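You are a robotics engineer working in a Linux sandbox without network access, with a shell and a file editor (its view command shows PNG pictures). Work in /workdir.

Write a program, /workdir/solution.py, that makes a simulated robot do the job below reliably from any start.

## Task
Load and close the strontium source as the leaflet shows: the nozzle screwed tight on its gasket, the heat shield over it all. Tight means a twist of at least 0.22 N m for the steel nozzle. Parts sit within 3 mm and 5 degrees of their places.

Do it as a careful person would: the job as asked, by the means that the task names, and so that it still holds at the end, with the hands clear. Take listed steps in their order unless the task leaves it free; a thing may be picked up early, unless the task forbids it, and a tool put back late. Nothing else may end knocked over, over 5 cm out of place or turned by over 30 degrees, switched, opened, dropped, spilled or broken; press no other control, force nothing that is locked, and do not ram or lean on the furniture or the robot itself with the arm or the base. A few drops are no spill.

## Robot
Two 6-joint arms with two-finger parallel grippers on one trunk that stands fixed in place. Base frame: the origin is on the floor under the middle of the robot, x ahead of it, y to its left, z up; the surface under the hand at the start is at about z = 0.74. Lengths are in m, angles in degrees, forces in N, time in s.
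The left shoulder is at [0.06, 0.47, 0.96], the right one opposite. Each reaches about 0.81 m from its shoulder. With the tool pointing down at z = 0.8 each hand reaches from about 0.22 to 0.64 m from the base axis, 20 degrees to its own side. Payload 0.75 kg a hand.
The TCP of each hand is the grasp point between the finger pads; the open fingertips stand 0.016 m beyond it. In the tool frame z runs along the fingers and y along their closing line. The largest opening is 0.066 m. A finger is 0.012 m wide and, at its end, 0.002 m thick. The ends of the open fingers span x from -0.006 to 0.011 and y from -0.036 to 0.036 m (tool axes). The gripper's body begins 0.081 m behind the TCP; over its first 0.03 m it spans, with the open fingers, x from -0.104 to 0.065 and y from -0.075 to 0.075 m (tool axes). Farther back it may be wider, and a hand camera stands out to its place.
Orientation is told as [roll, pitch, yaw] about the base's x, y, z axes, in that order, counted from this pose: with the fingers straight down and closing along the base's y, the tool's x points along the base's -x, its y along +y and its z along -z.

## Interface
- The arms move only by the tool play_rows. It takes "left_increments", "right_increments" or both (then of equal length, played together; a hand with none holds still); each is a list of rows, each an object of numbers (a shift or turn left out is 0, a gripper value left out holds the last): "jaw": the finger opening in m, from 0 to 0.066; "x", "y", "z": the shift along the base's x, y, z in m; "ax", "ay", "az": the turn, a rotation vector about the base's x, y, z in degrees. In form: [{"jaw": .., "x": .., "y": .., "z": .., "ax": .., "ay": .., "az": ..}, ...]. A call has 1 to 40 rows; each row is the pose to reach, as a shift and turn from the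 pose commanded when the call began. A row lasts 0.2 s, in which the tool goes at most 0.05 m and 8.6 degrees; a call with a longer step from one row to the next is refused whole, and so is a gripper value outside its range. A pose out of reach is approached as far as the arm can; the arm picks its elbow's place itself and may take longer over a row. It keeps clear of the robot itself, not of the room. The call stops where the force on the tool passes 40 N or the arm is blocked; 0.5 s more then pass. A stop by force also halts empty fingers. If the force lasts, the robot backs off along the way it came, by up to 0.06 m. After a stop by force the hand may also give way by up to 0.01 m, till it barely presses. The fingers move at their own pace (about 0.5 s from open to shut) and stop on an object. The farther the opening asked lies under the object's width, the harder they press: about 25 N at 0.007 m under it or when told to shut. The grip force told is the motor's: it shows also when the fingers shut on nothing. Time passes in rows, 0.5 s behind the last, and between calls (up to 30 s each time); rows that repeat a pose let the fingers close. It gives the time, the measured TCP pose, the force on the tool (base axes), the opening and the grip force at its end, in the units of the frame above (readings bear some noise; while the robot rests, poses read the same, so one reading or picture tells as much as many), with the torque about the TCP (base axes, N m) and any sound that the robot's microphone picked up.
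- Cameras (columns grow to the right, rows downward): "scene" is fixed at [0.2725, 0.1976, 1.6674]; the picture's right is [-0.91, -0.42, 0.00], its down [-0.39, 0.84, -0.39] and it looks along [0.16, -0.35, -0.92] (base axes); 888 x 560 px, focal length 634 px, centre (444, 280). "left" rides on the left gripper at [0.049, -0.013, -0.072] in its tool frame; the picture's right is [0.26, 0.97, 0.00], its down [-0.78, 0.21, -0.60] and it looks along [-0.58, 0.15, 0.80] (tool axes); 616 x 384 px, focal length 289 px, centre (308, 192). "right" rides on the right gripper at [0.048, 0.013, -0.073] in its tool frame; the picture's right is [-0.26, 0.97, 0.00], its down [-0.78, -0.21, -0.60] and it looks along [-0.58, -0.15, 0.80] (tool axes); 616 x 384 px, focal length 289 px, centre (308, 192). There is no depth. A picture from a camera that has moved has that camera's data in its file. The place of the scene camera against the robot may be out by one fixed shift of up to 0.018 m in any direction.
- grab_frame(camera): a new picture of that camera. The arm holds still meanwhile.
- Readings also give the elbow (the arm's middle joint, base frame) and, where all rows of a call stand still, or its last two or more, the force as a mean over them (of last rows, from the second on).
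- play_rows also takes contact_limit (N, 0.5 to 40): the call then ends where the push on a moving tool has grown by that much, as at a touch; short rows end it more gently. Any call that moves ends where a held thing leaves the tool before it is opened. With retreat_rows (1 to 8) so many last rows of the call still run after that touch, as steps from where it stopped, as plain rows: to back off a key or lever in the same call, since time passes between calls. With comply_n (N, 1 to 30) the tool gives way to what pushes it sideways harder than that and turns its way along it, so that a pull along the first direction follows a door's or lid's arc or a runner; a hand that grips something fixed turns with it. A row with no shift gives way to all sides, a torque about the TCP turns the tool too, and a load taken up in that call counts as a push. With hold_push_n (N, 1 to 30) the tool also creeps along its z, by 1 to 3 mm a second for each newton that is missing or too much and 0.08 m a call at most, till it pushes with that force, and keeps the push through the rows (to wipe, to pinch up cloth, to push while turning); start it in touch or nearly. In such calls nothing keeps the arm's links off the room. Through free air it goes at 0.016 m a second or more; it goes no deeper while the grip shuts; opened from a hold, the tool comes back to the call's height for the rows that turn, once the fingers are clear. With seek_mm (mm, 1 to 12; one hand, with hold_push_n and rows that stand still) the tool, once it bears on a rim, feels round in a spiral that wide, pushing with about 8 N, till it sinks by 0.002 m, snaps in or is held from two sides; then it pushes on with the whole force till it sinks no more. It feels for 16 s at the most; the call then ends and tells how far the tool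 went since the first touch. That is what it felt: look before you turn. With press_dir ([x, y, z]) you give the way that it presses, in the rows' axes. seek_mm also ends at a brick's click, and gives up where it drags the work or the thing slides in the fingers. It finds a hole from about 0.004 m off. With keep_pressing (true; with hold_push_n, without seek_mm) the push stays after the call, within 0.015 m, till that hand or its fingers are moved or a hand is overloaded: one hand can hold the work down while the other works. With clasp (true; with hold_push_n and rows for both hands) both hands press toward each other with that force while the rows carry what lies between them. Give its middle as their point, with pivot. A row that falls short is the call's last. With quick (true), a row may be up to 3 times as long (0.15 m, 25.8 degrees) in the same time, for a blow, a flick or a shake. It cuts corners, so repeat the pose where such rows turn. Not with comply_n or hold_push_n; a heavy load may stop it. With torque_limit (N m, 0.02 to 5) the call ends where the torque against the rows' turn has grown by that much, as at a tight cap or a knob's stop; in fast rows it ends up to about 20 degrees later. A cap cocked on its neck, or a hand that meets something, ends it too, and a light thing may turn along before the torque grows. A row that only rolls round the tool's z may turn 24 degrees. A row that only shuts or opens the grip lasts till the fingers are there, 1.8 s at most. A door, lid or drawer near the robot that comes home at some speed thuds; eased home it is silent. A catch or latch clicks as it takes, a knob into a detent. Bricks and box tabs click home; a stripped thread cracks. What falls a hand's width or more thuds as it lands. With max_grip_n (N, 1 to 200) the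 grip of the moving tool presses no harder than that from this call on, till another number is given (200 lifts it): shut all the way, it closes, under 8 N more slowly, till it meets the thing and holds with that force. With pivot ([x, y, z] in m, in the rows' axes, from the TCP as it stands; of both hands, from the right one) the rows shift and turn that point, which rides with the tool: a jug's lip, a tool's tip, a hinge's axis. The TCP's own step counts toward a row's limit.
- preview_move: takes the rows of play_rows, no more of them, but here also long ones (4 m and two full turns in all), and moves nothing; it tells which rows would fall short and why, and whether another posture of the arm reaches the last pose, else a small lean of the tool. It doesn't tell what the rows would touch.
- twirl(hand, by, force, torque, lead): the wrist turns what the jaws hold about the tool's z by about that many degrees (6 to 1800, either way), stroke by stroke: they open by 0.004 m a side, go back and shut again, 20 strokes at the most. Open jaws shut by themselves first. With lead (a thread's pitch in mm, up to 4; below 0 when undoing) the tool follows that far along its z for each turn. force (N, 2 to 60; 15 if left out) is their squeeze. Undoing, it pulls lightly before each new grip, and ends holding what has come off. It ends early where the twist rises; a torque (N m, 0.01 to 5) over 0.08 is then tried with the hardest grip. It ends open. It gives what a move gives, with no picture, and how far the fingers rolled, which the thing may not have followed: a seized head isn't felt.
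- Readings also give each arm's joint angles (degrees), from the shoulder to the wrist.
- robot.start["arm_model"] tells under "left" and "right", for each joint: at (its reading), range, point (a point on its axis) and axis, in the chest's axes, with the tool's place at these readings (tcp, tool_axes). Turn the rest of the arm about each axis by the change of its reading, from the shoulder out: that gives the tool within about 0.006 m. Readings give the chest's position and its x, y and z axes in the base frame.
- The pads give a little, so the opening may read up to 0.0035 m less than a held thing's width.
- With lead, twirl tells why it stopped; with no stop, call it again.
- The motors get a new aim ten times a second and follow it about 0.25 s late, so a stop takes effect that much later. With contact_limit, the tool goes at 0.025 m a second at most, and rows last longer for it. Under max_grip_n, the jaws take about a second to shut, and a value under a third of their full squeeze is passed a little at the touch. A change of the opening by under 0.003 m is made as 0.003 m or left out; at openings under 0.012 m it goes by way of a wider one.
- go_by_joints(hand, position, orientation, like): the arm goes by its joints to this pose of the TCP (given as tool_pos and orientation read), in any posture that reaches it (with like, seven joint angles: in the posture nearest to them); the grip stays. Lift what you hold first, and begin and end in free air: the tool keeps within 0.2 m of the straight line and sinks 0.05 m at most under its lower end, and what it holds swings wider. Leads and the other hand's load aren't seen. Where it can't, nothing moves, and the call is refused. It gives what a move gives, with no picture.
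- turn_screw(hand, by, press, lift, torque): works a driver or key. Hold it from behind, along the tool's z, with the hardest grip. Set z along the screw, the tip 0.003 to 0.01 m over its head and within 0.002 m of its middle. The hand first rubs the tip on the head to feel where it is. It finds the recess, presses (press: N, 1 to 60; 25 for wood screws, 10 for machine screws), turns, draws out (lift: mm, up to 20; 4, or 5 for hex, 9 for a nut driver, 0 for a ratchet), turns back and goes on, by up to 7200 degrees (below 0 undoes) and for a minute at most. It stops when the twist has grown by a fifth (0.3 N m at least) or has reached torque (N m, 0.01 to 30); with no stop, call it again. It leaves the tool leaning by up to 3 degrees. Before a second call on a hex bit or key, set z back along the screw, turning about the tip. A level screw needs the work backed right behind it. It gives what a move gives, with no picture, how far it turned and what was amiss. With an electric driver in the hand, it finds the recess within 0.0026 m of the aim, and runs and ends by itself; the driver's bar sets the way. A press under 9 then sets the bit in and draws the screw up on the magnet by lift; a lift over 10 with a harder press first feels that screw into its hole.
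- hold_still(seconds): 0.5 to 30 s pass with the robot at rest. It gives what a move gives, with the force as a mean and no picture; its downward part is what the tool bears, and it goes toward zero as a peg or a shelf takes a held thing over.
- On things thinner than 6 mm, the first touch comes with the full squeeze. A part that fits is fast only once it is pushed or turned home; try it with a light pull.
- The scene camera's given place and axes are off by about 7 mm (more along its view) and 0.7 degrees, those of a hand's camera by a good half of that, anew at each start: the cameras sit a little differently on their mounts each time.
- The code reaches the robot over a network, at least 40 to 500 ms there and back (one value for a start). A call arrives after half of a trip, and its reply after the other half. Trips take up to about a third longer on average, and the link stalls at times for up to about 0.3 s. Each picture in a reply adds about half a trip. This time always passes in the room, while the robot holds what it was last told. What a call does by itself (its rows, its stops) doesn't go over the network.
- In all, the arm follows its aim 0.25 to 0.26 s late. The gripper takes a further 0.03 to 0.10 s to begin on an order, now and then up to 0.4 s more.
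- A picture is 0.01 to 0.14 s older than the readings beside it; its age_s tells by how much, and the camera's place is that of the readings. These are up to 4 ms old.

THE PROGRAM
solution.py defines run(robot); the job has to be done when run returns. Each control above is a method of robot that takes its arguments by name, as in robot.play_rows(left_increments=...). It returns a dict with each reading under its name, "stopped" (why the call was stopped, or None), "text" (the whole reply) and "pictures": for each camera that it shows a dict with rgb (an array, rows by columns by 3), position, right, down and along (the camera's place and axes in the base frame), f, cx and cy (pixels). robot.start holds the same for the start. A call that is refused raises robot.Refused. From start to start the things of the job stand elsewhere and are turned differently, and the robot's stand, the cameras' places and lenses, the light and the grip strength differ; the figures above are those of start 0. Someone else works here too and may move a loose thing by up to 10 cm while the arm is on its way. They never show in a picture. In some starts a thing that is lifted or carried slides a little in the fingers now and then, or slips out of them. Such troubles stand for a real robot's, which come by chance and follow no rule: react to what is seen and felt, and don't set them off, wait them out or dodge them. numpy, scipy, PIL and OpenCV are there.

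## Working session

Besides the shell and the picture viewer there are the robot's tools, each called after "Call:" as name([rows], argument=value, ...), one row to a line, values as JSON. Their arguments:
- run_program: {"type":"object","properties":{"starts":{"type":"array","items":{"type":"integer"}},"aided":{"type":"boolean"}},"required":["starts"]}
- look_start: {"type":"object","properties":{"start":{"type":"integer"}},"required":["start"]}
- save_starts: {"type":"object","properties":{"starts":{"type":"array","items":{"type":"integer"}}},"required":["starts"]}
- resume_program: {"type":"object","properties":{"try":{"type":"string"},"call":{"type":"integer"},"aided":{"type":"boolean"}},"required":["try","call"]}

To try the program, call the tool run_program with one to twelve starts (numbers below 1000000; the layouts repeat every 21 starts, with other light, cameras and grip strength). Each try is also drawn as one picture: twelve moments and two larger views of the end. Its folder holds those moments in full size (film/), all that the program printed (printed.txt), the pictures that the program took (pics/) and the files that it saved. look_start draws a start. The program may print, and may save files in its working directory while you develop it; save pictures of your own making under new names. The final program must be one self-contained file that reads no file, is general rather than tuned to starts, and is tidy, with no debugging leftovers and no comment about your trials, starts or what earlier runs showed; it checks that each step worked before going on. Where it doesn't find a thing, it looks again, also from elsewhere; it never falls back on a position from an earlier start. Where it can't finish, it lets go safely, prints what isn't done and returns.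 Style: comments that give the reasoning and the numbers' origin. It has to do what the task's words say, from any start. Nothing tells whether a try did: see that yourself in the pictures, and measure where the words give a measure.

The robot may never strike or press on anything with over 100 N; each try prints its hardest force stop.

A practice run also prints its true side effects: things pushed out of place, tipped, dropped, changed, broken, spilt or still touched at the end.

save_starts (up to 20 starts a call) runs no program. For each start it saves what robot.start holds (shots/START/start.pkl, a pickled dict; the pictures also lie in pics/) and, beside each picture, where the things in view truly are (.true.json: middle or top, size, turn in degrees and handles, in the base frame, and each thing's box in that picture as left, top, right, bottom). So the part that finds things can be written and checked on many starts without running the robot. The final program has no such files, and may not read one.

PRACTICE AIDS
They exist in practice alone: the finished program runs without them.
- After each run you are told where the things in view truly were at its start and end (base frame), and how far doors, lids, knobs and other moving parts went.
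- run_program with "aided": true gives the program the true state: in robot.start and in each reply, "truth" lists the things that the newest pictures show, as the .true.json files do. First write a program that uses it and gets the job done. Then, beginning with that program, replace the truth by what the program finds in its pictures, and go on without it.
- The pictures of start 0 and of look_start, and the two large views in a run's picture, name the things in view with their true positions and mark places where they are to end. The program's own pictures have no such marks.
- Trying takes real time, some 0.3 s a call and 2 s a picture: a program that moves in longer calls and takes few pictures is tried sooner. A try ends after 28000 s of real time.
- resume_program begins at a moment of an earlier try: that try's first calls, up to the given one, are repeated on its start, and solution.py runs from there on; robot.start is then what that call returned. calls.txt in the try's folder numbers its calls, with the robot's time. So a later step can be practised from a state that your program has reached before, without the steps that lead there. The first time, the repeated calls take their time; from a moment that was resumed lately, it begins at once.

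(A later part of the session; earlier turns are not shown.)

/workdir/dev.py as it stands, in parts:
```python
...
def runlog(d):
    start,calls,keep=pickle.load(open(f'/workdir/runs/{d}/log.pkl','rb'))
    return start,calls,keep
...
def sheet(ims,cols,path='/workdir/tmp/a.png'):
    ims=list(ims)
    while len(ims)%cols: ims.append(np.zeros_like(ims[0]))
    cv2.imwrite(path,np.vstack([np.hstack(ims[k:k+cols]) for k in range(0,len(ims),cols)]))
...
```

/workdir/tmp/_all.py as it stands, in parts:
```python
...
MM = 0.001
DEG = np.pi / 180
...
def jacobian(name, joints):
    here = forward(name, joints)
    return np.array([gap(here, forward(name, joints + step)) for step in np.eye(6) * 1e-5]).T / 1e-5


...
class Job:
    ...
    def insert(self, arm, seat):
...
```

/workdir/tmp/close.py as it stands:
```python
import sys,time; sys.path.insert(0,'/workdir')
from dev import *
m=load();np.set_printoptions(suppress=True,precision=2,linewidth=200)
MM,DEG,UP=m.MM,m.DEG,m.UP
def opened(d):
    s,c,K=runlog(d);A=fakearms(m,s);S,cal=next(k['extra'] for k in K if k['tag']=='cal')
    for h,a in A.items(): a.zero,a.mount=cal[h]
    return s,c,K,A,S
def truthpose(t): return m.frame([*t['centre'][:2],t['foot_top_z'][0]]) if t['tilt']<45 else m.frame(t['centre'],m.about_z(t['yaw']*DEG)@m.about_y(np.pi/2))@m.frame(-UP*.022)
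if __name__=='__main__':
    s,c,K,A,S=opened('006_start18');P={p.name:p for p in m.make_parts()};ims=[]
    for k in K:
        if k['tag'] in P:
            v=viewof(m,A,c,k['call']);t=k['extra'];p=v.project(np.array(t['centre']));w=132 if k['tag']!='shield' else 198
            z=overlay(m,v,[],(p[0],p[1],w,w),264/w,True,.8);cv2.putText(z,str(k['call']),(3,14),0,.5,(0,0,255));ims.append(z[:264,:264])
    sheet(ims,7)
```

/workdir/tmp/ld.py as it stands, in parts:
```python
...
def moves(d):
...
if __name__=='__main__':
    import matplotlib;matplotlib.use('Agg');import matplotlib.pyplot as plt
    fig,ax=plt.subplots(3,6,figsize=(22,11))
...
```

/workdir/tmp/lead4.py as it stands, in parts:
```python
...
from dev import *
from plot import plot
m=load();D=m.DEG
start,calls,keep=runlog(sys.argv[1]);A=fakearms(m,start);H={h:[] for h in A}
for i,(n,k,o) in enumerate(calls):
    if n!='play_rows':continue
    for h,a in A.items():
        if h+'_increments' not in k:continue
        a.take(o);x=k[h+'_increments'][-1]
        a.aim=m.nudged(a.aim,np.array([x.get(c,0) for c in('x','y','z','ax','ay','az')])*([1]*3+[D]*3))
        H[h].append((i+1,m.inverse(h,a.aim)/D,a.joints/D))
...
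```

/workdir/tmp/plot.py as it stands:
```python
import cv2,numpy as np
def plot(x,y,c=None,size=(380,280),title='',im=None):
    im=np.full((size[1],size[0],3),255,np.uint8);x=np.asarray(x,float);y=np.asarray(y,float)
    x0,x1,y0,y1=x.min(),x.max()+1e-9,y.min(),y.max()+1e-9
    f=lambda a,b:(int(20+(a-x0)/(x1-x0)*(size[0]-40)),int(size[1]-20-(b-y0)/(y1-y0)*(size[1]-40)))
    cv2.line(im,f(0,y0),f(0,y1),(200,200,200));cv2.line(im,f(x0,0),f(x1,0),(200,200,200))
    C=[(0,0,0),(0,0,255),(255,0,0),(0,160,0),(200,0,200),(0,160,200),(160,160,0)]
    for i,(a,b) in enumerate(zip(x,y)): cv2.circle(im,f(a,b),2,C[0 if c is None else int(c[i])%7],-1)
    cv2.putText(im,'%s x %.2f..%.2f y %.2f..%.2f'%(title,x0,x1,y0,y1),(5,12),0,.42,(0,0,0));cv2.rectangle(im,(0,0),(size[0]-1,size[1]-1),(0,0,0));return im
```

```bash
cd /workdir; python3 - <<'E'
s=open('tmp/ld.py').read()
s=s[:s.index("    import matplotlib")]+'''    from plot import plot
    ims=[]
    for r,(d,lo,hi) in enumerate((('007_start4',44,135),('007_start6',44,144),('007_start11',44,150))):
        M=[x for x in moves(d) if lo<=x['n']<=hi]
        for j in range(5):
            X=np.array([((x['j']-x['j0'])[j]/DEG,(x['aims'][-1]-x['j'])[j]/DEG,1+(len(x['aims'])>5)) for x in M]);X=X[np.abs(X[:,0])<3.5]
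            ims.append(plot(X[:,0],X[:,1],X[:,2],title='j%d'%j))
    sheet(ims,5)
'''
open('tmp/ld.py','w').write(s)
E
python3 tmp/ld.py
```

```text
(no output)
```

View /workdir/tmp/a.png

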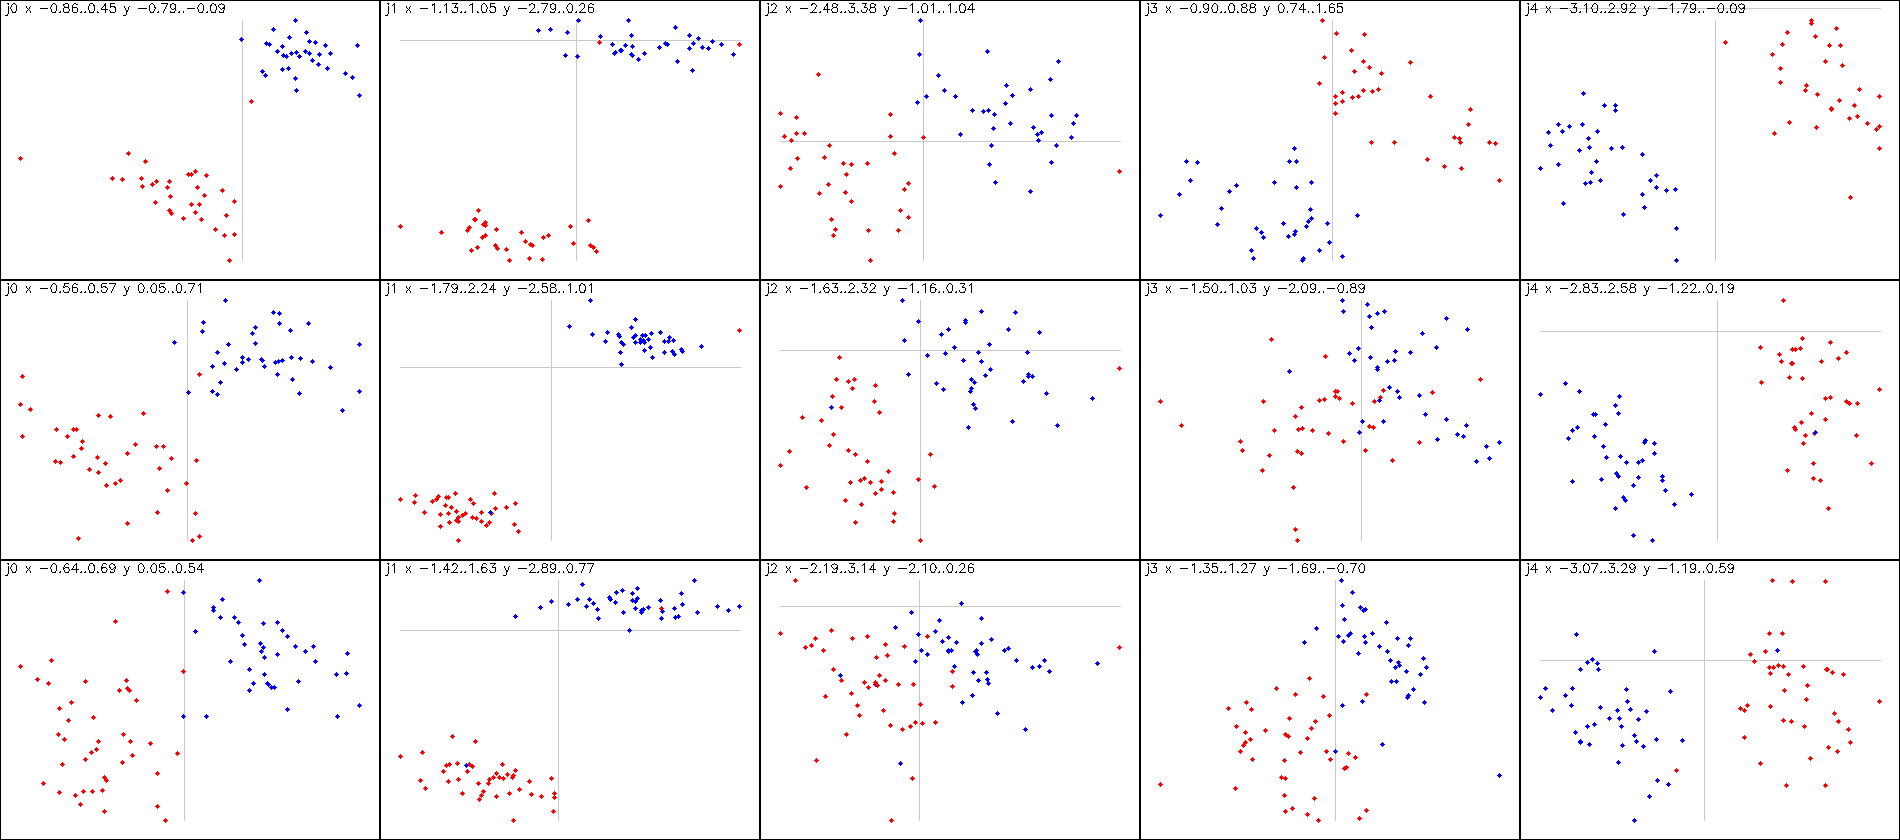

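```bash
cd /workdir; cat > tmp/ld2.py <<'E'
import sys; sys.path.insert(0,'/workdir/tmp')
from ld import *
from plot import plot
ims=[]
for r,(d,lo,hi) in enumerate((('007_start4',44,135),('007_start6',44,144),('007_start11',44,150))):
    M=[x for x in moves(d) if lo<=x['n']<=hi]
    for j in range(6):
        X=np.array([((x['aims'][-1]-x['j'])[j]/DEG,(m.jacobian(x['arm'],x['j']).T@np.r_[x['F'],x['T']])[j],1+(len(x['aims'])>5)) for x in M])
        ims.append(plot(X[:,0],X[:,1],X[:,2],size=(330,280),title='j%d'%j))
sheet(ims,6)
s,c,K=runlog('007_start6');print(c[46][2]['text']);print(c[46][1])
E
python3 tmp/ld2.py
```

```text
time: 122.4
left_tool_pos: [0.394, -0.0703, 0.8588]
left_orientation: [4.0, -59.5, -33.8]
left_wrist_force: [-1.9, 4.2, 2.8]
left_mean force: [-1.86, 4.43, 3.12]
left_wrist_torque: [0.03, -0.09, 0.13]
left_width: 0.066
left_finger_force: 0.1
left_joint angles: [68.1, 43.4, 0.0, 82.8, -88.7, 32.8, 108.3]
left_elbow: [0.153, 0.239, 1.1369]
right_tool_pos: [0.4749, -0.1134, 0.8661]
right_orientation: [-0.2, -22.0, 66.3]
right_wrist_force: [2.2, 0.6, 4.5]
right_mean force: [2.08, 0.93, 4.17]
right_wrist_torque: [-0.19, 0.2, 0.05]
right_width: 0.0108
right_finger_force: 13.4
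right_joint angles: [36.9, 32.2, 0.0, 83.6, 14.6, 45.6, -37.9]
right_elbow: [0.2281, -0.3441, 1.182]
right joints allow a turn about the tool's z of: [210.0, -130.0]
chest position: [0.0001, 0.0, 0.9601]
chest axes: [[1.0, 0.0, 0.0], [0.0, 1.0, 0.0], [0.0, 0.0, 1.0]]
{'right_increments': [{'x': -0.004638330100603272, 'y': -0.002652294657449039, 'z': -0.02855999221935368, 'ax': -1.7502033386169071, 'ay': 2.436416464425314, 'az': 0.1065289448339215}, {'x': -0.005930047891167023, 'y': -0.004014959486394062, 'z': -0.03326379115616618, 'ax': -1.7940465615595687, 'ay': 2.699087601205658, 'az': -0.017272563662245343}, {'x': -0.008040293423895228, 'y': -0.0014983397836105666, 'z': -0.035659992359920456, 'ax': -1.7928134165429228, 'ay': 2.7004486551737137, 'az': 0.32345031977567135}, {'x': -0.008423183315820038, 'y': -0.0010275901564693463, 'z': -0.03805500390827843, 'ax': -1.7858537604445708, 'ay': 2.7057244904884783, 'az': 0.3840126639433254}, {'x': -0.008715712305929268, 'y': -0.0006820329845386858, 'z': -0.03985044514456504, 'ax': -1.7811964309551573, 'ay': 2.7093745276439503, 'az': 0.4288510602555304}, {'x': -0.008953029074377727, 'y': -0.0004102303749759645, 'z': -0.0412862742798209, 'ax': -1.7778203260195797, 'ay': 2.712104046276931, 'az': 0.46436433695690477}, {'x': -0.009112861089337898, 'y': -0.00023132571108512578, 'z': -0.042243227875628064, 'ax': -1.7757432870633851, 'ay': 2.7138292264751676, 'az': 0.4878642952105748}, {'x': -0.009213412930692555, 'y': -0.00012044468602383229, 'z': -0.04284121380738648, 'ax': -1.7745159849807204, 'ay': 2.714868952701225, 'az': 0.5024807263072878}, {'x': -0.009213412930692555, 'y': -0.00012044468602383229, 'z': -0.04284121380738648, 'ax': -1.7745159849807204, 'ay': 2.714868952701225, 'az': 0.5024807263072878}, {'x': -0.009213412930692555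, 'y': -0.00012044468602383229, 'z': -0.04284121380738648, 'ax': -1.7745159849807204, 'ay': 2.714868952701225, 'az': 0.5024807263072878}]}
```

View /workdir/tmp/a.png

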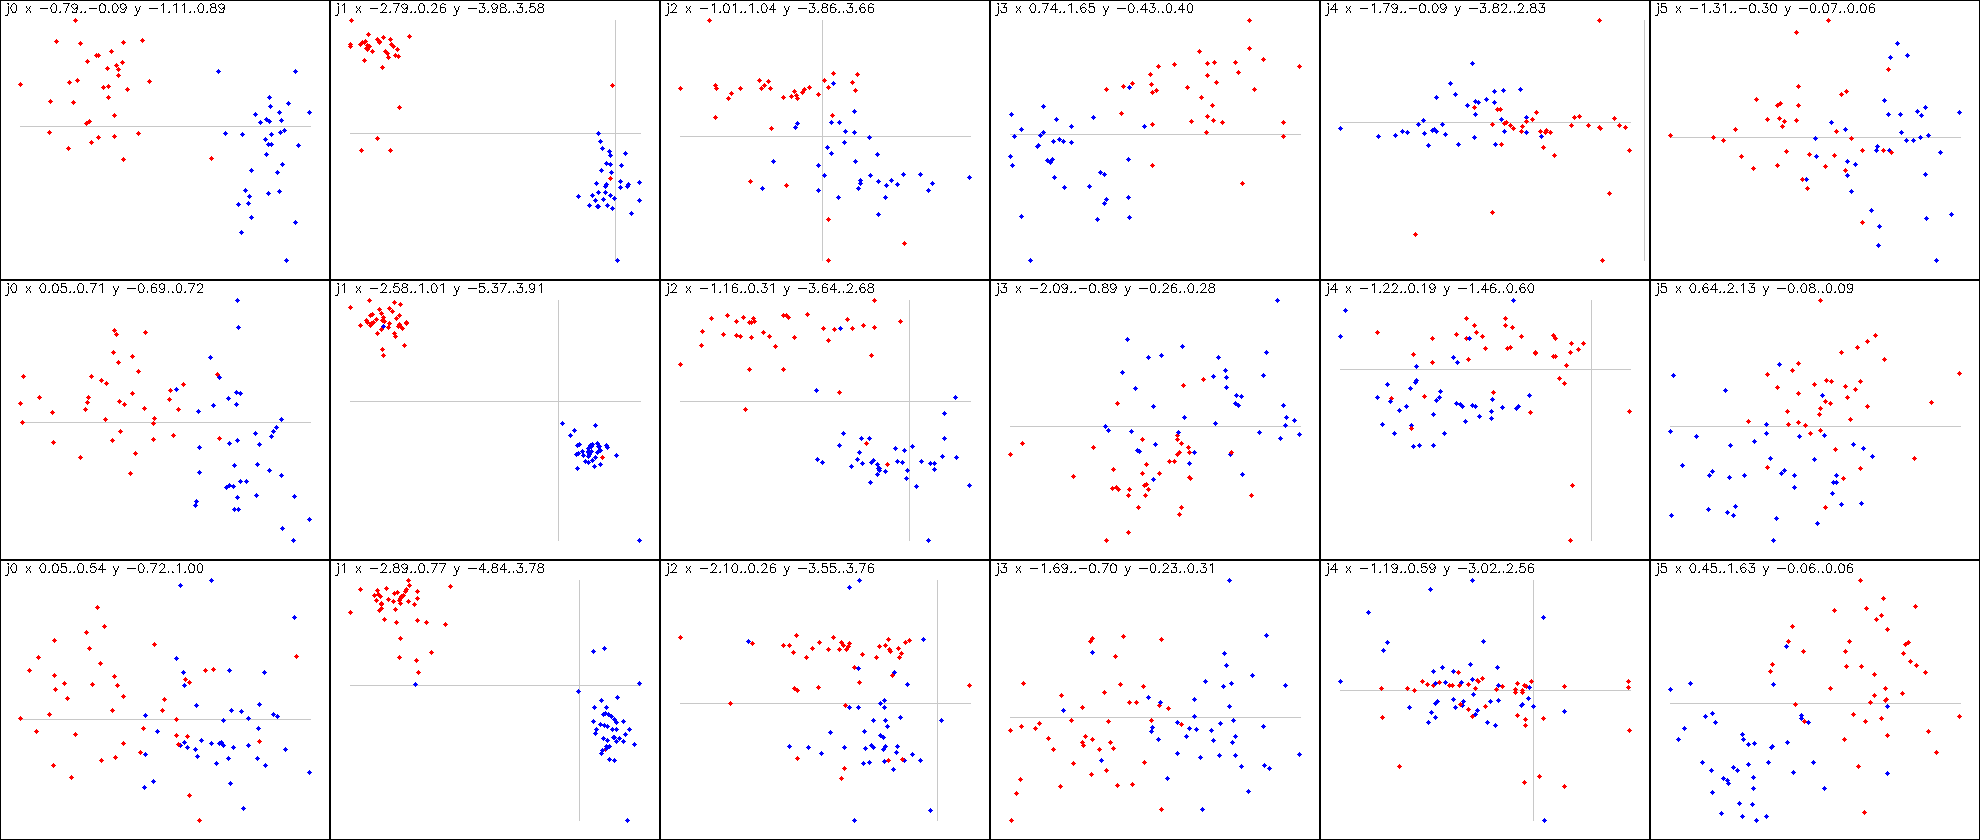

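```bash
cd /workdir; cat > tmp/ld3.py <<'E'
import sys; sys.path.insert(0,'/workdir/tmp')
from ld import *
M=[x for x in moves('007_start6') if 44<=x['n']<=110]
mean={k:np.median([x['aims'][-1]-x['j'] for x in M if (len(x['aims'])>5)==k],axis=0) for k in (0,1)}
for x in M:
    k=len(x['aims'])>5;l=x['aims'][-1]-x['j'];J=m.jacobian(x['arm'],x['j'])
    print(x['n'],len(x['aims']),'t%.1f'%x['t'],'lead',l/DEG,'cart',J@(l-mean[k])/([MM]*3+[DEG]*3),'tau',J.T@np.r_[x['F'],x['T']])
E
python3 tmp/ld3.py
```

```text
44 4 t115.8 lead [ 0.36  0.55 -0.11 -1.29 -0.97  1.14] cart [ -4.49  -2.18 -28.36  -1.55   2.16   0.15] tau [-0.01 -2.17 -1.65  0.1  -0.25 -0.03]
45 10 t118.4 lead [ 0.41  0.48 -0.35 -1.57 -0.3   1.52] cart [ 0.79 -1.74 -0.17 -0.32  0.2  -0.19] tau [ 0.19 -1.65 -1.15  0.09 -0.23 -0.05]
46 4 t119.8 lead [ 0.06 -2.21 -0.62 -1.64 -0.34  1.6 ] cart [ 1.33 -2.01  0.09 -0.09  0.03 -0.28] tau [-0.    3.53  2.28 -0.14  0.28  0.05]
47 10 t122.4 lead [ 0.45  0.37 -0.16 -0.91 -0.48  0.78] cart [-0.45 -0.33  0.34  0.08  0.21  0.2 ] tau [-0.49 -2.38 -1.91  0.01 -0.42 -0.01]
48 4 t123.8 lead [ 0.34 -2.3  -0.61 -1.35 -0.38  1.3 ] cart [-0.59  0.76  1.06  0.14 -0.02  0.15] tau [ 0.53  3.35  2.22 -0.05  0.36  0.02]
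49 10 t126.4 lead [ 0.52  0.38 -0.12 -1.19 -0.55  1.17] cart [-0.58 -0.43 -0.08 -0.06  0.18  0.02] tau [ 0.14 -2.15 -1.84  0.11 -0.41 -0.08]
50 4 t127.8 lead [ 0.32 -2.06 -0.81 -1.41 -0.39  1.46] cart [ 0.18  0.96 -0.1   0.1   0.04  0.  ] tau [ 0.3   3.46  2.07 -0.08  0.19  0.02]
51 10 t130.5 lead [ 0.55  0.26 -0.02 -1.19 -0.73  1.02] cart [-0.46 -0.19  0.62  0.01 -0.04  0.15] tau [ 0.17 -1.69 -1.29  0.12 -0.19 -0.03]
54 4 t132.8 lead [ 0.13 -2.58 -0.23 -1.38 -0.6   1.25] cart [ 0.1  -1.51  1.68  0.15 -0.15 -0.05] tau [-0.12  3.61  1.99 -0.2   0.08  0.  ]
55 10 t135.4 lead [ 0.62  0.05  0.23 -1.17 -1.19  1.23] cart [-0.4   0.41  1.66  0.26 -0.31 -0.09] tau [-0.08 -0.85  0.12 -0.06  0.51 -0.03]
56 4 t136.8 lead [ 0.31 -2.38 -0.19 -1.35 -0.81  1.52] cart [-0.88 -0.04 -0.21  0.19 -0.03 -0.18] tau [-0.18  3.13  1.22 -0.12 -0.24  0.05]
57 10 t139.4 lead [ 0.45  0.48 -0.15 -0.97 -0.61  0.98] cart [-0.2  -0.39 -0.69  0.05  0.24  0.02] tau [-0.47 -1.99 -1.77 -0.03 -0.45 -0.05]
58 4 t140.8 lead [ 0.33 -2.03 -0.92 -1.38 -0.41  1.54] cart [ 0.56  1.47  0.29  0.19  0.   -0.07] tau [ 0.08  3.83  2.27 -0.18  0.18  0.03]
59 10 t143.5 lead [ 0.64  0.39 -0.03 -1.69 -0.9   1.62] cart [-0.04 -0.41 -0.61 -0.24 -0.15 -0.14] tau [-0.31 -2.05 -1.6  -0.   -0.32 -0.05]
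60 4 t144.9 lead [ 0.21 -2.28 -0.04 -1.51 -1.04  1.36] cart [-0.07 -1.41 -1.9   0.01 -0.16 -0.13] tau [ 0.15  3.06  2.11 -0.14  0.32 -0.  ]
61 10 t147.5 lead [ 0.55  0.46 -0.29 -1.14 -0.37  0.84] cart [-0.65  0.04 -0.07 -0.12  0.18  0.37] tau [-0.1  -2.2  -1.71  0.05 -0.33 -0.03]
64 5 t150.0 lead [ 0.5  -2.11 -0.85 -1.52 -0.18  1.69] cart [-1.23  1.9   0.31  0.    0.16  0.07] tau [-0.1   2.86  1.71 -0.09  0.11  0.06]
65 4 t151.4 lead [ 0.5  -2.03 -0.81 -1.64 -0.48  1.74] cart [-0.4   1.84 -0.4  -0.   -0.04 -0.  ] tau [ 0.28  2.64  0.85  0.05 -0.2   0.05]
66 10 t154.1 lead [ 0.59  0.51 -0.25 -1.24 -0.74  1.31] cart [ 0.07  0.52 -0.43  0.02  0.05 -0.06] tau [-0.43 -1.74 -1.34  0.01 -0.24 -0.01]
67 4 t155.5 lead [ 0.26 -2.25 -0.78 -1.55 -0.19  1.62] cart [ 0.24 -0.01  1.33  0.02  0.04 -0.09] tau [-0.1   3.17  2.1  -0.18  0.29  0.03]
68 10 t158.1 lead [ 0.59  0.37 -0.06 -1.15 -0.64  0.94] cart [-0.98  0.03 -0.24 -0.06  0.08  0.26] tau [-0.06 -1.99 -1.58  0.05 -0.3  -0.06]
69 4 t159.5 lead [ 0.06 -2.15 -0.74 -1.17 -0.27  1.14] cart [ 0.95 -0.75  0.42  0.18  0.13 -0.03] tau [ 0.27  3.08  1.83 -0.06  0.14  0.03]
70 10 t162.1 lead [ 0.48  0.59 -0.23 -1.6  -0.77  1.58] cart [ 1.07 -1.08 -1.47 -0.25 -0.   -0.27] tau [ 0.38 -1.72 -1.63  0.19 -0.39 -0.01]
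71 4 t163.5 lead [ 0.42 -2.19 -0.8  -2.09 -0.27  2.13] cart [ 0.14  0.14  0.56 -0.28 -0.09 -0.2 ] tau [ 0.22  2.79  1.7  -0.06  0.15  0.04]
72 10 t166.2 lead [ 0.64  0.49 -0.18 -1.24 -0.76  1.08] cart [-0.51  0.71 -0.64 -0.05 -0.01  0.21] tau [ 0.02 -1.95 -1.55  0.11 -0.27 -0.01]
75 4 t168.4 lead [ 0.27 -2.31 -0.68 -1.52 -0.13  1.53] cart [-0.44 -0.21  1.18 -0.03  0.12 -0.  ] tau [ 0.35  3.01  1.45 -0.13 -0.12 -0.04]
76 10 t171.0 lead [ 0.54  0.52 -0.16 -1.58 -0.88  1.48] cart [ 0.74 -0.65 -1.16 -0.2  -0.11 -0.15] tau [-0.44 -1.9  -1.77 -0.01 -0.48 -0.04]
77 4 t172.4 lead [ 0.24 -2.17 -0.64 -1.66 -0.57  1.41] cart [ 0.94 -0.39 -0.05 -0.04 -0.22  0.03] tau [ 0.24  3.23  2.27 -0.14  0.38 -0.  ]
78 10 t175.1 lead [ 0.65  0.37 -0.07 -1.34 -0.99  1.38] cart [-0.06  0.61  0.03  0.05 -0.16 -0.09] tau [-0.62 -1.94 -1.22 -0.08 -0.13 -0.02]
79 4 t176.5 lead [ 0.4  -2.18 -0.35 -1.59 -0.88  1.44] cart [-0.46  0.48 -1.29 -0.   -0.21  0.07] tau [-0.08  2.    0.23 -0.14 -0.51 -0.06]
80 10 t179.1 lead [ 0.55  0.48 -0.16 -1.37 -0.58  1.19] cart [-0.35 -0.56 -0.88 -0.21  0.11  0.1 ] tau [ 0.56 -2.   -1.65  0.18 -0.31 -0.06]
83 4 t181.5 lead [ 0.21 -2.24 -0.58 -1.47 -0.06  1.41] cart [-0.77 -1.08 -0.12 -0.15  0.3   0.03] tau [ 0.11  2.64  1.69 -0.11  0.17  0.01]
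84 10 t184.1 lead [ 0.57  0.15  0.18 -1.56 -0.85  1.5 ] cart [-0.49 -1.24  0.47 -0.17 -0.11 -0.15] tau [-0.35 -1.34 -0.97 -0.05 -0.09 -0.03]
85 4 t185.5 lead [ 0.39 -1.97 -0.79 -1.82 -0.56  1.98] cart [ 0.58  0.69 -1.14 -0.1  -0.06 -0.28] tau [ 0.19  3.31  2.2  -0.11  0.32  0.02]
86 10 t188.2 lead [ 0.63  0.31  0.13 -1.49 -0.98  1.4 ] cart [-0.57 -0.47 -0.62 -0.14 -0.12 -0.05] tau [-0.05 -2.11 -1.64  0.04 -0.28 -0.07]
87 4 t189.6 lead [ 0.19 -2.32 -0.18 -1.53 -0.61  1.41] cart [-0.61 -1.75 -1.2  -0.11  0.07 -0.08] tau [-0.21  2.91  1.96 -0.15  0.26  0.09]
88 10 t192.2 lead [ 0.54  0.34 -0.01 -1.48 -0.49  1.28] cart [-0.91 -1.36 -0.6  -0.33  0.17  0.08] tau [-0.51 -2.34 -1.8  -0.04 -0.36 -0.04]
89 4 t193.6 lead [ 0.2  -2.18 -0.51 -1.65 -0.42  1.55] cart [ 0.19 -1.23 -0.81 -0.15  0.05 -0.11] tau [ 0.08  3.12  2.28 -0.14  0.44  0.02]
90 10 t196.2 lead [ 0.54  0.3  -0.01 -0.94 -0.83  0.7 ] cart [-0.46  0.31  0.46  0.17 -0.06  0.29] tau [-0.38 -1.95 -2.03  0.02 -0.65 -0.03]
93 4 t198.6 lead [ 0.29 -2.   -0.87 -1.34 -0.53  1.3 ] cart [ 0.91  1.23 -0.09  0.2  -0.1   0.06] tau [ 0.11  3.18  2.12 -0.12  0.28  0.04]
94 10 t201.2 lead [ 0.62  0.39 -0.24 -1.68 -0.85  1.68] cart [ 0.85  0.06  0.5  -0.12 -0.24 -0.21] tau [-0.28 -1.71 -0.96 -0.01  0.02 -0.02]
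95 4 t202.6 lead [ 0.25 -2.09 -0.87 -1.39 -0.19  1.38] cart [0.32 0.39 0.36 0.05 0.11 0.04] tau [ 0.23  3.01  1.75 -0.02  0.11  0.03]
96 10 t205.3 lead [ 0.55  0.42 -0.33 -1.12 -0.65  1.16] cart [ 0.38  0.67  0.85  0.13 -0.    0.01] tau [-0.51 -1.68 -0.84 -0.11  0.06 -0.02]
97 4 t206.7 lead [ 0.3  -2.36 -0.43 -1.69 -0.52  1.62] cart [-0.26 -0.55  0.48 -0.06 -0.1  -0.08] tau [-0.3   3.06  1.92 -0.26  0.18 -0.03]
98 9 t209.1 lead [ 0.49  0.5  -0.26 -1.23 -0.35  1.14] cart [-0.42 -0.67 -0.62 -0.18  0.29  0.08] tau [ 0.1  -1.74 -1.51  0.15 -0.32 -0.  ]
99 4 t210.5 lead [ 0.1  -2.45 -0.41 -1.43 -0.12  1.2 ] cart [-0.47 -2.07  0.96 -0.1   0.17  0.09] tau [ 0.14  2.94  1.62 -0.08  0.03  0.03]
100 9 t212.9 lead [ 0.59  0.61 -0.46 -1.37 -0.43  1.28] cart [ 0.08  0.45 -0.53 -0.16  0.14  0.09] tau [-0.13 -1.78 -1.51  0.02 -0.33 -0.03]
103 4 t215.3 lead [ 0.31 -2.09 -0.84 -1.53 -0.18  1.65] cart [-0.04  0.4   0.1  -0.03  0.16 -0.09] tau [ 0.17  3.57  2.23 -0.13  0.27  0.01]
104 10 t217.9 lead [ 0.63  0.41  0.02 -1.46 -0.85  1.2 ] cart [-0.65 -0.25 -1.   -0.2  -0.08  0.15] tau [-0.03 -1.74 -1.17  0.16 -0.11  0.04]
105 4 t219.3 lead [ 0.39 -2.24 -0.38 -1.66 -0.66  1.47] cart [-0.79  0.1  -0.78 -0.1  -0.12  0.11] tau [ 0.13  2.62  1.89 -0.1   0.3   0.03]
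106 10 t222.0 lead [ 0.67  0.25  0.24 -1.32 -1.04  1.21] cart [-1.3   0.03 -0.56 -0.05 -0.1   0.08] tau [-0.44 -2.03 -1.47 -0.06 -0.24 -0.03]
107 4 t223.4 lead [ 0.13 -2.19 -0.31 -1.09 -0.77  1.05] cart [ 0.13 -0.7  -1.19  0.24  0.04 -0.02] tau [ 0.06  3.4   2.17 -0.16  0.27  0.  ]
108 10 t226.0 lead [ 0.52  0.42  0.04 -1.04 -0.87  0.92] cart [-0.52 -0.26 -1.02  0.04  0.07  0.1 ] tau [-0.38 -2.3  -2.22  0.11 -0.66  0.02]
109 4 t227.4 lead [ 0.27 -1.95 -1.   -1.38 -0.1   1.59] cart [ 0.31  0.72 -0.29  0.05  0.28 -0.12] tau [ 0.54  3.76  2.19 -0.04  0.22  0.02]
110 10 t230.0 lead [ 0.59  0.44 -0.15 -1.19 -0.66  1.13] cart [-0.61  0.24 -0.42 -0.04  0.11  0.1 ] tau [-0.24 -2.53 -1.82  0.09 -0.29  0.  ]
```

```bash
cd /workdir && ls && wc -l src/*.py && cat build.sh && cat src/a_geom.py src/b_arm.py
```

```text
__pycache__
build.sh
dev.py
fake.py
lib0.py
pics
runs
shots
solution.py
src
start0
tmp
  163 src/a_geom.py
  183 src/b_arm.py
  353 src/c_vision.py
   52 src/d_calib.py
  236 src/e_parts.py
  161 src/f_room.py
   88 src/g_plan.py
  293 src/h_job.py
   26 src/hook.py
   54 src/z_exp1.py
   35 src/z_exp2.py
    7 src/z_main.py
 1651 total
#!/bin/sh
cd /workdir; cat src/[a-y]_*.py src/$1.py src/hook.py > solution.py; python3 -c "import ast;ast.parse(open('solution.py').read())"
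import copy
import itertools
from functools import partial

import cv2
import numpy as np
from scipy.ndimage import map_coordinates
from scipy.spatial.transform import Rotation

MM = 0.001
DEG = np.pi / 180
UP = np.array([0.0, 0.0, 1.0])
TABLE = 0.74


class Trouble(Exception):
    """A step has gone wrong; the text says how."""


# ---------------------------------------------------------------- geometry
# Poses are 4 x 4 matrices, lengths are in m and angles in radians.

def frame(place=(0, 0, 0), axes=None):
    pose = np.eye(4)
    pose[:3, 3] = place
    if axes is not None:
        pose[:3, :3] = axes
    return pose


def turn(vector):
    return cv2.Rodrigues(np.asarray(vector, float))[0]


def turn_of(axes):
    return Rotation.from_matrix(axes).as_rotvec()


def about_x(angle):
    c, s = np.cos(angle), np.sin(angle)
    return np.array([[1, 0, 0], [0, c, -s], [0, s, c]])


def about_y(angle):
    c, s = np.cos(angle), np.sin(angle)
    return np.array([[c, 0, s], [0, 1, 0], [-s, 0, c]])


def about_z(angle):
    c, s = np.cos(angle), np.sin(angle)
    return np.array([[c, -s, 0], [s, c, 0], [0, 0, 1]])


def invert(pose):
    return frame(-pose[:3, :3].T @ pose[:3, 3], pose[:3, :3].T)


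def carry(pose, points):
    return np.asarray(points) @ pose[:3, :3].T + pose[:3, 3]


def shifted(pose, by):
    return frame(pose[:3, 3] + by, pose[:3, :3])


def nudged(pose, step):
    """The pose shifted by step[:3] and turned about its own origin by step[3:], in base axes."""
    return frame(pose[:3, 3] + step[:3], turn(step[3:6]) @ pose[:3, :3])


def gap(start, end):
    """The step that nudges start into end."""
    return np.r_[end[:3, 3] - start[:3, 3], turn_of(end[:3, :3] @ start[:3, :3].T)]


def norm(vector):
    return np.linalg.norm(vector, axis=-1)


def unit(vector):
    return vector / np.maximum(norm(vector), 1e-12)[..., None]


def wrap(angle):
    return (angle + np.pi) % (2 * np.pi) - np.pi


def level(azimuth):
    return np.array([np.cos(azimuth), np.sin(azimuth), 0.0])


def bearing(vector):
    return np.arctan2(vector[1], vector[0])


def tilt_of(pose):
    return np.arccos(np.clip(pose[2, 2], -1, 1))


def righted(pose):
    """The pose turned upright by the shortest way."""
    return nudged(pose, np.r_[0, 0, 0, unit(np.cross(pose[:3, 2], UP)) * tilt_of(pose)])


def spread_about(pose, pivot, sigmas):
    """The covariance of a nudge of the pose, from sigmas of shifts along and turns about a pivot frame's axes."""
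    axes = pivot[:3, :3]
    effect = np.block([[axes, np.cross(axes.T, pose[:3, 3] - pivot[:3, 3]).T], [np.zeros((3, 3)), axes]]) * sigmas
    return effect @ effect.T


# -------------------------------------------------------------- kinematics
# Link lengths, shoulder places and ranges are those of robot.start["arm_model"]. Six joints move:
# waist, shoulder, elbow, forearm roll, wrist pitch, wrist roll. The left arm reads its waist and its
# rolls with the opposite sign; here both arms count them alike.

SIDE = {"left": 1, "right": -1}
SHOULDER = {name: np.array([0.06, 0.47 * side, 0.96]) for name, side in SIDE.items()}
UPPER_ARM, CRANK = np.hypot(0.06, 0.3), np.arctan2(0.06, 0.3)
FOREARM, HAND = 0.3, 0.1997
DOWN = np.diag([-1.0, 1.0, -1.0])
FLANGE = np.array([[0.0, 0, 1], [0, 1, 0], [-1, 0, 0]])


def tool_axes(azimuth, lean):
    """Fingers closing level, tips leaning from straight down toward the azimuth."""
    return about_z(azimuth) @ about_y(-lean) @ DOWN


def elbow_of(name, joints):
    return SHOULDER[name] + about_z(joints[0]) @ about_y(joints[1] + CRANK)[:, 2] * UPPER_ARM


def forward(name, joints):
    forearm = about_z(joints[0]) @ about_y(joints[1] + joints[2] - np.pi / 2)
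    axes = forearm @ about_x(joints[3]) @ about_y(joints[4]) @ about_x(joints[5]) @ FLANGE
    return frame(elbow_of(name, joints) + forearm[:, 0] * FOREARM + axes[:, 2] * HAND, axes)


def inverse(name, pose):
    """Joints for a tool pose (elbow up, wrist bent down); out of reach, those of the stretched arm."""
    wrist = pose[:3, 3] - pose[:3, 2] * HAND - SHOULDER[name]
    span = min(norm(wrist), UPPER_ARM + FOREARM - 1e-6)
    rise = np.arccos((UPPER_ARM ** 2 + span ** 2 - FOREARM ** 2) / (2 * UPPER_ARM * span))
    bend = np.arccos((UPPER_ARM ** 2 + FOREARM ** 2 - span ** 2) / (2 * UPPER_ARM * FOREARM))
    waist = bearing(wrist)
    shoulder = np.arctan2(norm(wrist[:2]), wrist[2]) - rise - CRANK
    elbow = np.pi - bend + CRANK
    rest = (about_z(waist) @ about_y(shoulder + elbow - np.pi / 2)).T @ pose[:3, :3] @ FLANGE.T
    return np.array([waist, shoulder, elbow, np.arctan2(rest[1, 0], -rest[2, 0]),
                     np.arccos(np.clip(rest[0, 0], -1, 1)), np.arctan2(rest[0, 1], rest[0, 2])])


def jacobian(name, joints):
    here = forward(name, joints)
    return np.array([gap(here, forward(name, joints + step)) for step in np.eye(6) * 1e-5]).T / 1e-5


def ease(joints):
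    """How far (radians) a posture is from the ends of the ranges, a straight elbow and a straight wrist."""
    low = np.array([-120, -60, 27, -150, 14, -168]) * DEG
    high = np.array([120, 67, 160, 150, 120, 168]) * DEG
    return min((joints - low).min(), (high - joints).min())


# ------------------------------------------------------------------ motion

OPEN = 0.066
# A joint has to run about this far to be rid of its sticking.
LEAST_RUN = np.array([0.3, 0.5, 0.4, 0.5, 0.6, 0.6]) * DEG


class Friction:
    """A Kalman filter for how far each joint's aim must lead the joint to move it.

    Friction holds a joint until its aim leaves a dead band. The state is the shift and turn between the
    commanded pose and this program's idea of it (6), the bands' middles (6) and their half widths (6).
    The starting values are typical ones from stepping the joints to and fro; every move refines them.
    """

    def __init__(self, name):
        self.name = name
        self.state = np.r_[0, 0, 5 * MM, 0, 0, 0, np.array([0, -1.1, -0.2, 0, -0.1, 0]) * DEG,
                           np.array([0.15, 1.3, 0.45, 0.2, 0.25, 0.2]) * DEG]
        self.doubt = np.diag(np.r_[[4 * MM] * 3, [0.8 * DEG] * 3, np.array([0.1, 0.6, 0.5, 0.2, 0.3, 0.1]) * DEG,
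                                   np.array([0.1, 0.3, 0.2, 0.15, 0.15, 0.15]) * DEG] ** 2)

    def slope(self, joints, way):
        spin = np.eye(6)
        spin[3:, 3:] = forward(self.name, joints)[:3, :3]
        return np.hstack([-np.linalg.solve(jacobian(self.name, joints), spin), np.eye(6), np.diag(way)])

    def lead(self, joints, way):
        """The lead at which the joints go this way (+1 or -1 each)."""
        return self.slope(joints, way) @ self.state

    def unsettle(self, amount):
        """Sag and friction change with posture and load; amount 1 stands for a wholly new posture."""
        drift = np.r_[np.zeros(6), 0.15, 0.7, 0.7, 0.2, 0.35, 0.15, 0.04, 0.2, 0.12, 0.05, 0.06, 0.04] * DEG
        self.doubt += np.diag(drift ** 2) * min(amount, 1)

    def lose_aim(self):
        self.state[:6] = 0
        self.doubt[:6], self.doubt[:, :6] = 0, 0
        self.doubt[:6, :6] = np.diag([8 * MM] * 3 + [1.5 * DEG] * 3) ** 2

    def learn(self, joints, way, lead, noise):
        """Joints that have just moved freely rest at the edge of their bands."""
        moved = way != 0
        slope = self.slope(joints, way)[moved]
        gain = self.doubt @ slope.T @ np.linalg.inv(slope @ self.doubt @ slope.T + np.diag(noise[moved] ** 2))
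        self.state += gain @ (lead[moved] - slope @ self.state)
        self.doubt -= gain @ slope @ self.doubt


class Arm:
    """One arm: its readings, its calibration and moves that allow for the joints' friction."""

    def __init__(self, robot, name):
        self.robot, self.name = robot, name
        self.zero = np.zeros(6)                  # true joint angle minus its reading
        self.friction = Friction(name)
        self.take(robot.start)
        self.aim = forward(name, self.joints)    # the pose last commanded, which rows count from
        self.jaw = self.width
        self.given_mount = invert(self.aim) @ View(robot.start["pictures"][name]).pose
        self.mount = self.given_mount            # the camera in the tool frame
        self.part = self.hold = None             # the part in the fingers, and its pose in the tool frame

    def take(self, reply):
        """Keep this arm's readings. The joints are worked out from the tool's pose, which has more digits."""
        name = self.name
        axes = Rotation.from_euler("xyz", reply[name + "_orientation"], degrees=True).as_matrix() @ DOWN
        self.joints = inverse(name, frame(reply[name + "_tool_pos"], axes))
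        self.force = np.array(reply[name + "_wrist_force"])
        self.torque = np.array(reply[name + "_wrist_torque"])
        self.width = reply[name + "_width"]
        self.squeeze = reply[name + "_finger_force"]
        self.reply = reply

    @property
    def pose(self):
        """Where the tool truly is."""
        return self.pose_at(self.joints)

    @property
    def lead(self):
        """How far each joint's aim is ahead of its reading."""
        return wrap(inverse(self.name, self.aim) - self.joints)

    def pose_at(self, joints):
        return forward(self.name, joints + self.zero)

    def joints_for(self, pose):
        return inverse(self.name, pose) - self.zero

    def play(self, aims, jaw=None, **options):
        """Command these joint aims, a row each; steps too long for a row are cut up."""
        poses, last = [], inverse(self.name, self.aim)
        for aim in aims:
            count = 1
            while True:
                part = [forward(self.name, last + (aim - last) * (k + 1) / count) for k in range(count)]
                steps = np.array([gap(a, b) for a, b in zip([poses[-1] if poses else self.aim] + part, part)])
                if norm(steps[:, :3]).max() < 0.048 and norm(steps[:, 3:]).max() < 8.3 * DEG:
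                    break
                count += 1
            poses += part
            last = aim
        if jaw is not None:
            self.jaw = float(np.clip(jaw, 0, OPEN))
        while poses:
            # A call takes 40 rows, and its rotation vectors must stay well under half a turn.
            steps = [gap(self.aim, pose) for pose in poses[:40]]
            count = next((k for k, step in enumerate(steps) if norm(step[3:]) > 150 * DEG), len(steps))
            rows = [dict(zip(("x", "y", "z", "ax", "ay", "az"), np.r_[step[:3], step[3:] / DEG].tolist()))
                    for step in steps[:count]]
            if jaw is not None:
                rows[0]["jaw"] = self.jaw
            self.take(self.robot.play_rows(**{self.name + "_increments": rows}, **options))
            if self.reply["stopped"]:
                self.aim = forward(self.name, self.joints)
                self.friction.lose_aim()
                LOG('STOP', self.reply["text"][:600])
                raise Trouble("the %s arm was stopped: %s" % (self.name, self.reply["stopped"]))
            self.aim, poses = poses[count - 1], poses[count:]

    def follow(self, path, jaw=None, free=True, rest=1, **options):
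        """Move through these joint readings. Each joint's aim leads it by its dead band, in the way it goes."""
        start, lead = self.joints, self.lead
        aims, anchor, way, run = [], start.copy(), np.zeros(6), np.zeros(6)
        for joints in path:
            step = np.where(np.abs(joints - anchor) > 0.02 * DEG, joints - anchor, 0)
            run = np.where(step * way < 0, 0, run) + np.abs(step)
            way, anchor = np.where(step != 0, np.sign(step), way), anchor + step
            before, lead = lead, np.where(way != 0, self.friction.lead(joints, way), lead)
            if not aims and len(path) > 1 and np.abs(lead - before).max() > 0.5 * DEG:
                aims.append(start + lead)        # cross the bands first, so that all joints set off together
            aims.append(joints + lead)
        self.play(aims + aims[-1:] * rest, jaw, **options)
        self.friction.unsettle(np.abs(self.joints - start).max() / (40 * DEG))
        if free:
            went = ((self.joints - start) * way > 0.1 * DEG) | (run > 1.5 * DEG)
            speed = np.abs(path[-1] - (path[-2] if len(path) > 1 else start))
            self.friction.learn(self.joints, way * went, self.lead, 0.04 * DEG + 0.03 * speed)

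    def line(self, pose, step=0.02):
        """Joint readings along the straight way from here to a pose."""
        start = self.pose
        way = gap(start, pose)
        count = int(max(1, np.ceil(norm(way[:3]) / step), np.ceil(norm(way[3:]) / (6 * DEG))))
        return [self.joints_for(nudged(start, way * (k + 1) / count)) for k in range(count)]

    def move(self, pose, step=0.02, **options):
        self.follow(self.line(pose, step), **options)

    def arrive(self, pose, run_up, point, within, tries=4):
        """Come to a pose from run_up away, until a point of the tool lands on its line. Gives the miss.

        From rest the joints stick and then jump, so small corrections fail. Instead the same run-up is
        repeated, with the leads changed by what was missed.
        """
        goal = self.joints_for(pose)
        way = goal - self.joints_for(shifted(pose, run_up))
        start = goal - np.where(way < 0, -1, 1) * np.maximum(np.abs(way), LEAST_RUN)
        for _ in range(tries):
            self.follow(list(np.linspace(self.joints, start, 3)[1:]))
            self.follow([start + (goal - start) * share for share in (0.2, 0.4, 0.6, 0.75, 0.87, 0.95, 1)], free=False, rest=2)
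            self.friction.state[6:12] += 0.9 * (goal - self.joints)
            miss = carry(self.pose, point) - carry(pose, point)
            LOG('      arrive', (miss / MM).round(2), ((self.joints - goal) / DEG).round(2), (way / DEG).round(1))
            miss = norm(np.cross(miss, unit(run_up)))
            if miss < within:
                break
        return miss

    def grip(self, force):
        self.set_jaw(0, max_grip_n=force)

    def set_jaw(self, jaw, **options):
        self.play([inverse(self.name, self.aim)] * 2, jaw, **options)

    def look(self):
        view = View(self.robot.grab_frame(camera=self.name)["pictures"][self.name], self)
        self.joints = view.joints.copy()         # the picture's readings are the newest
        return view
```

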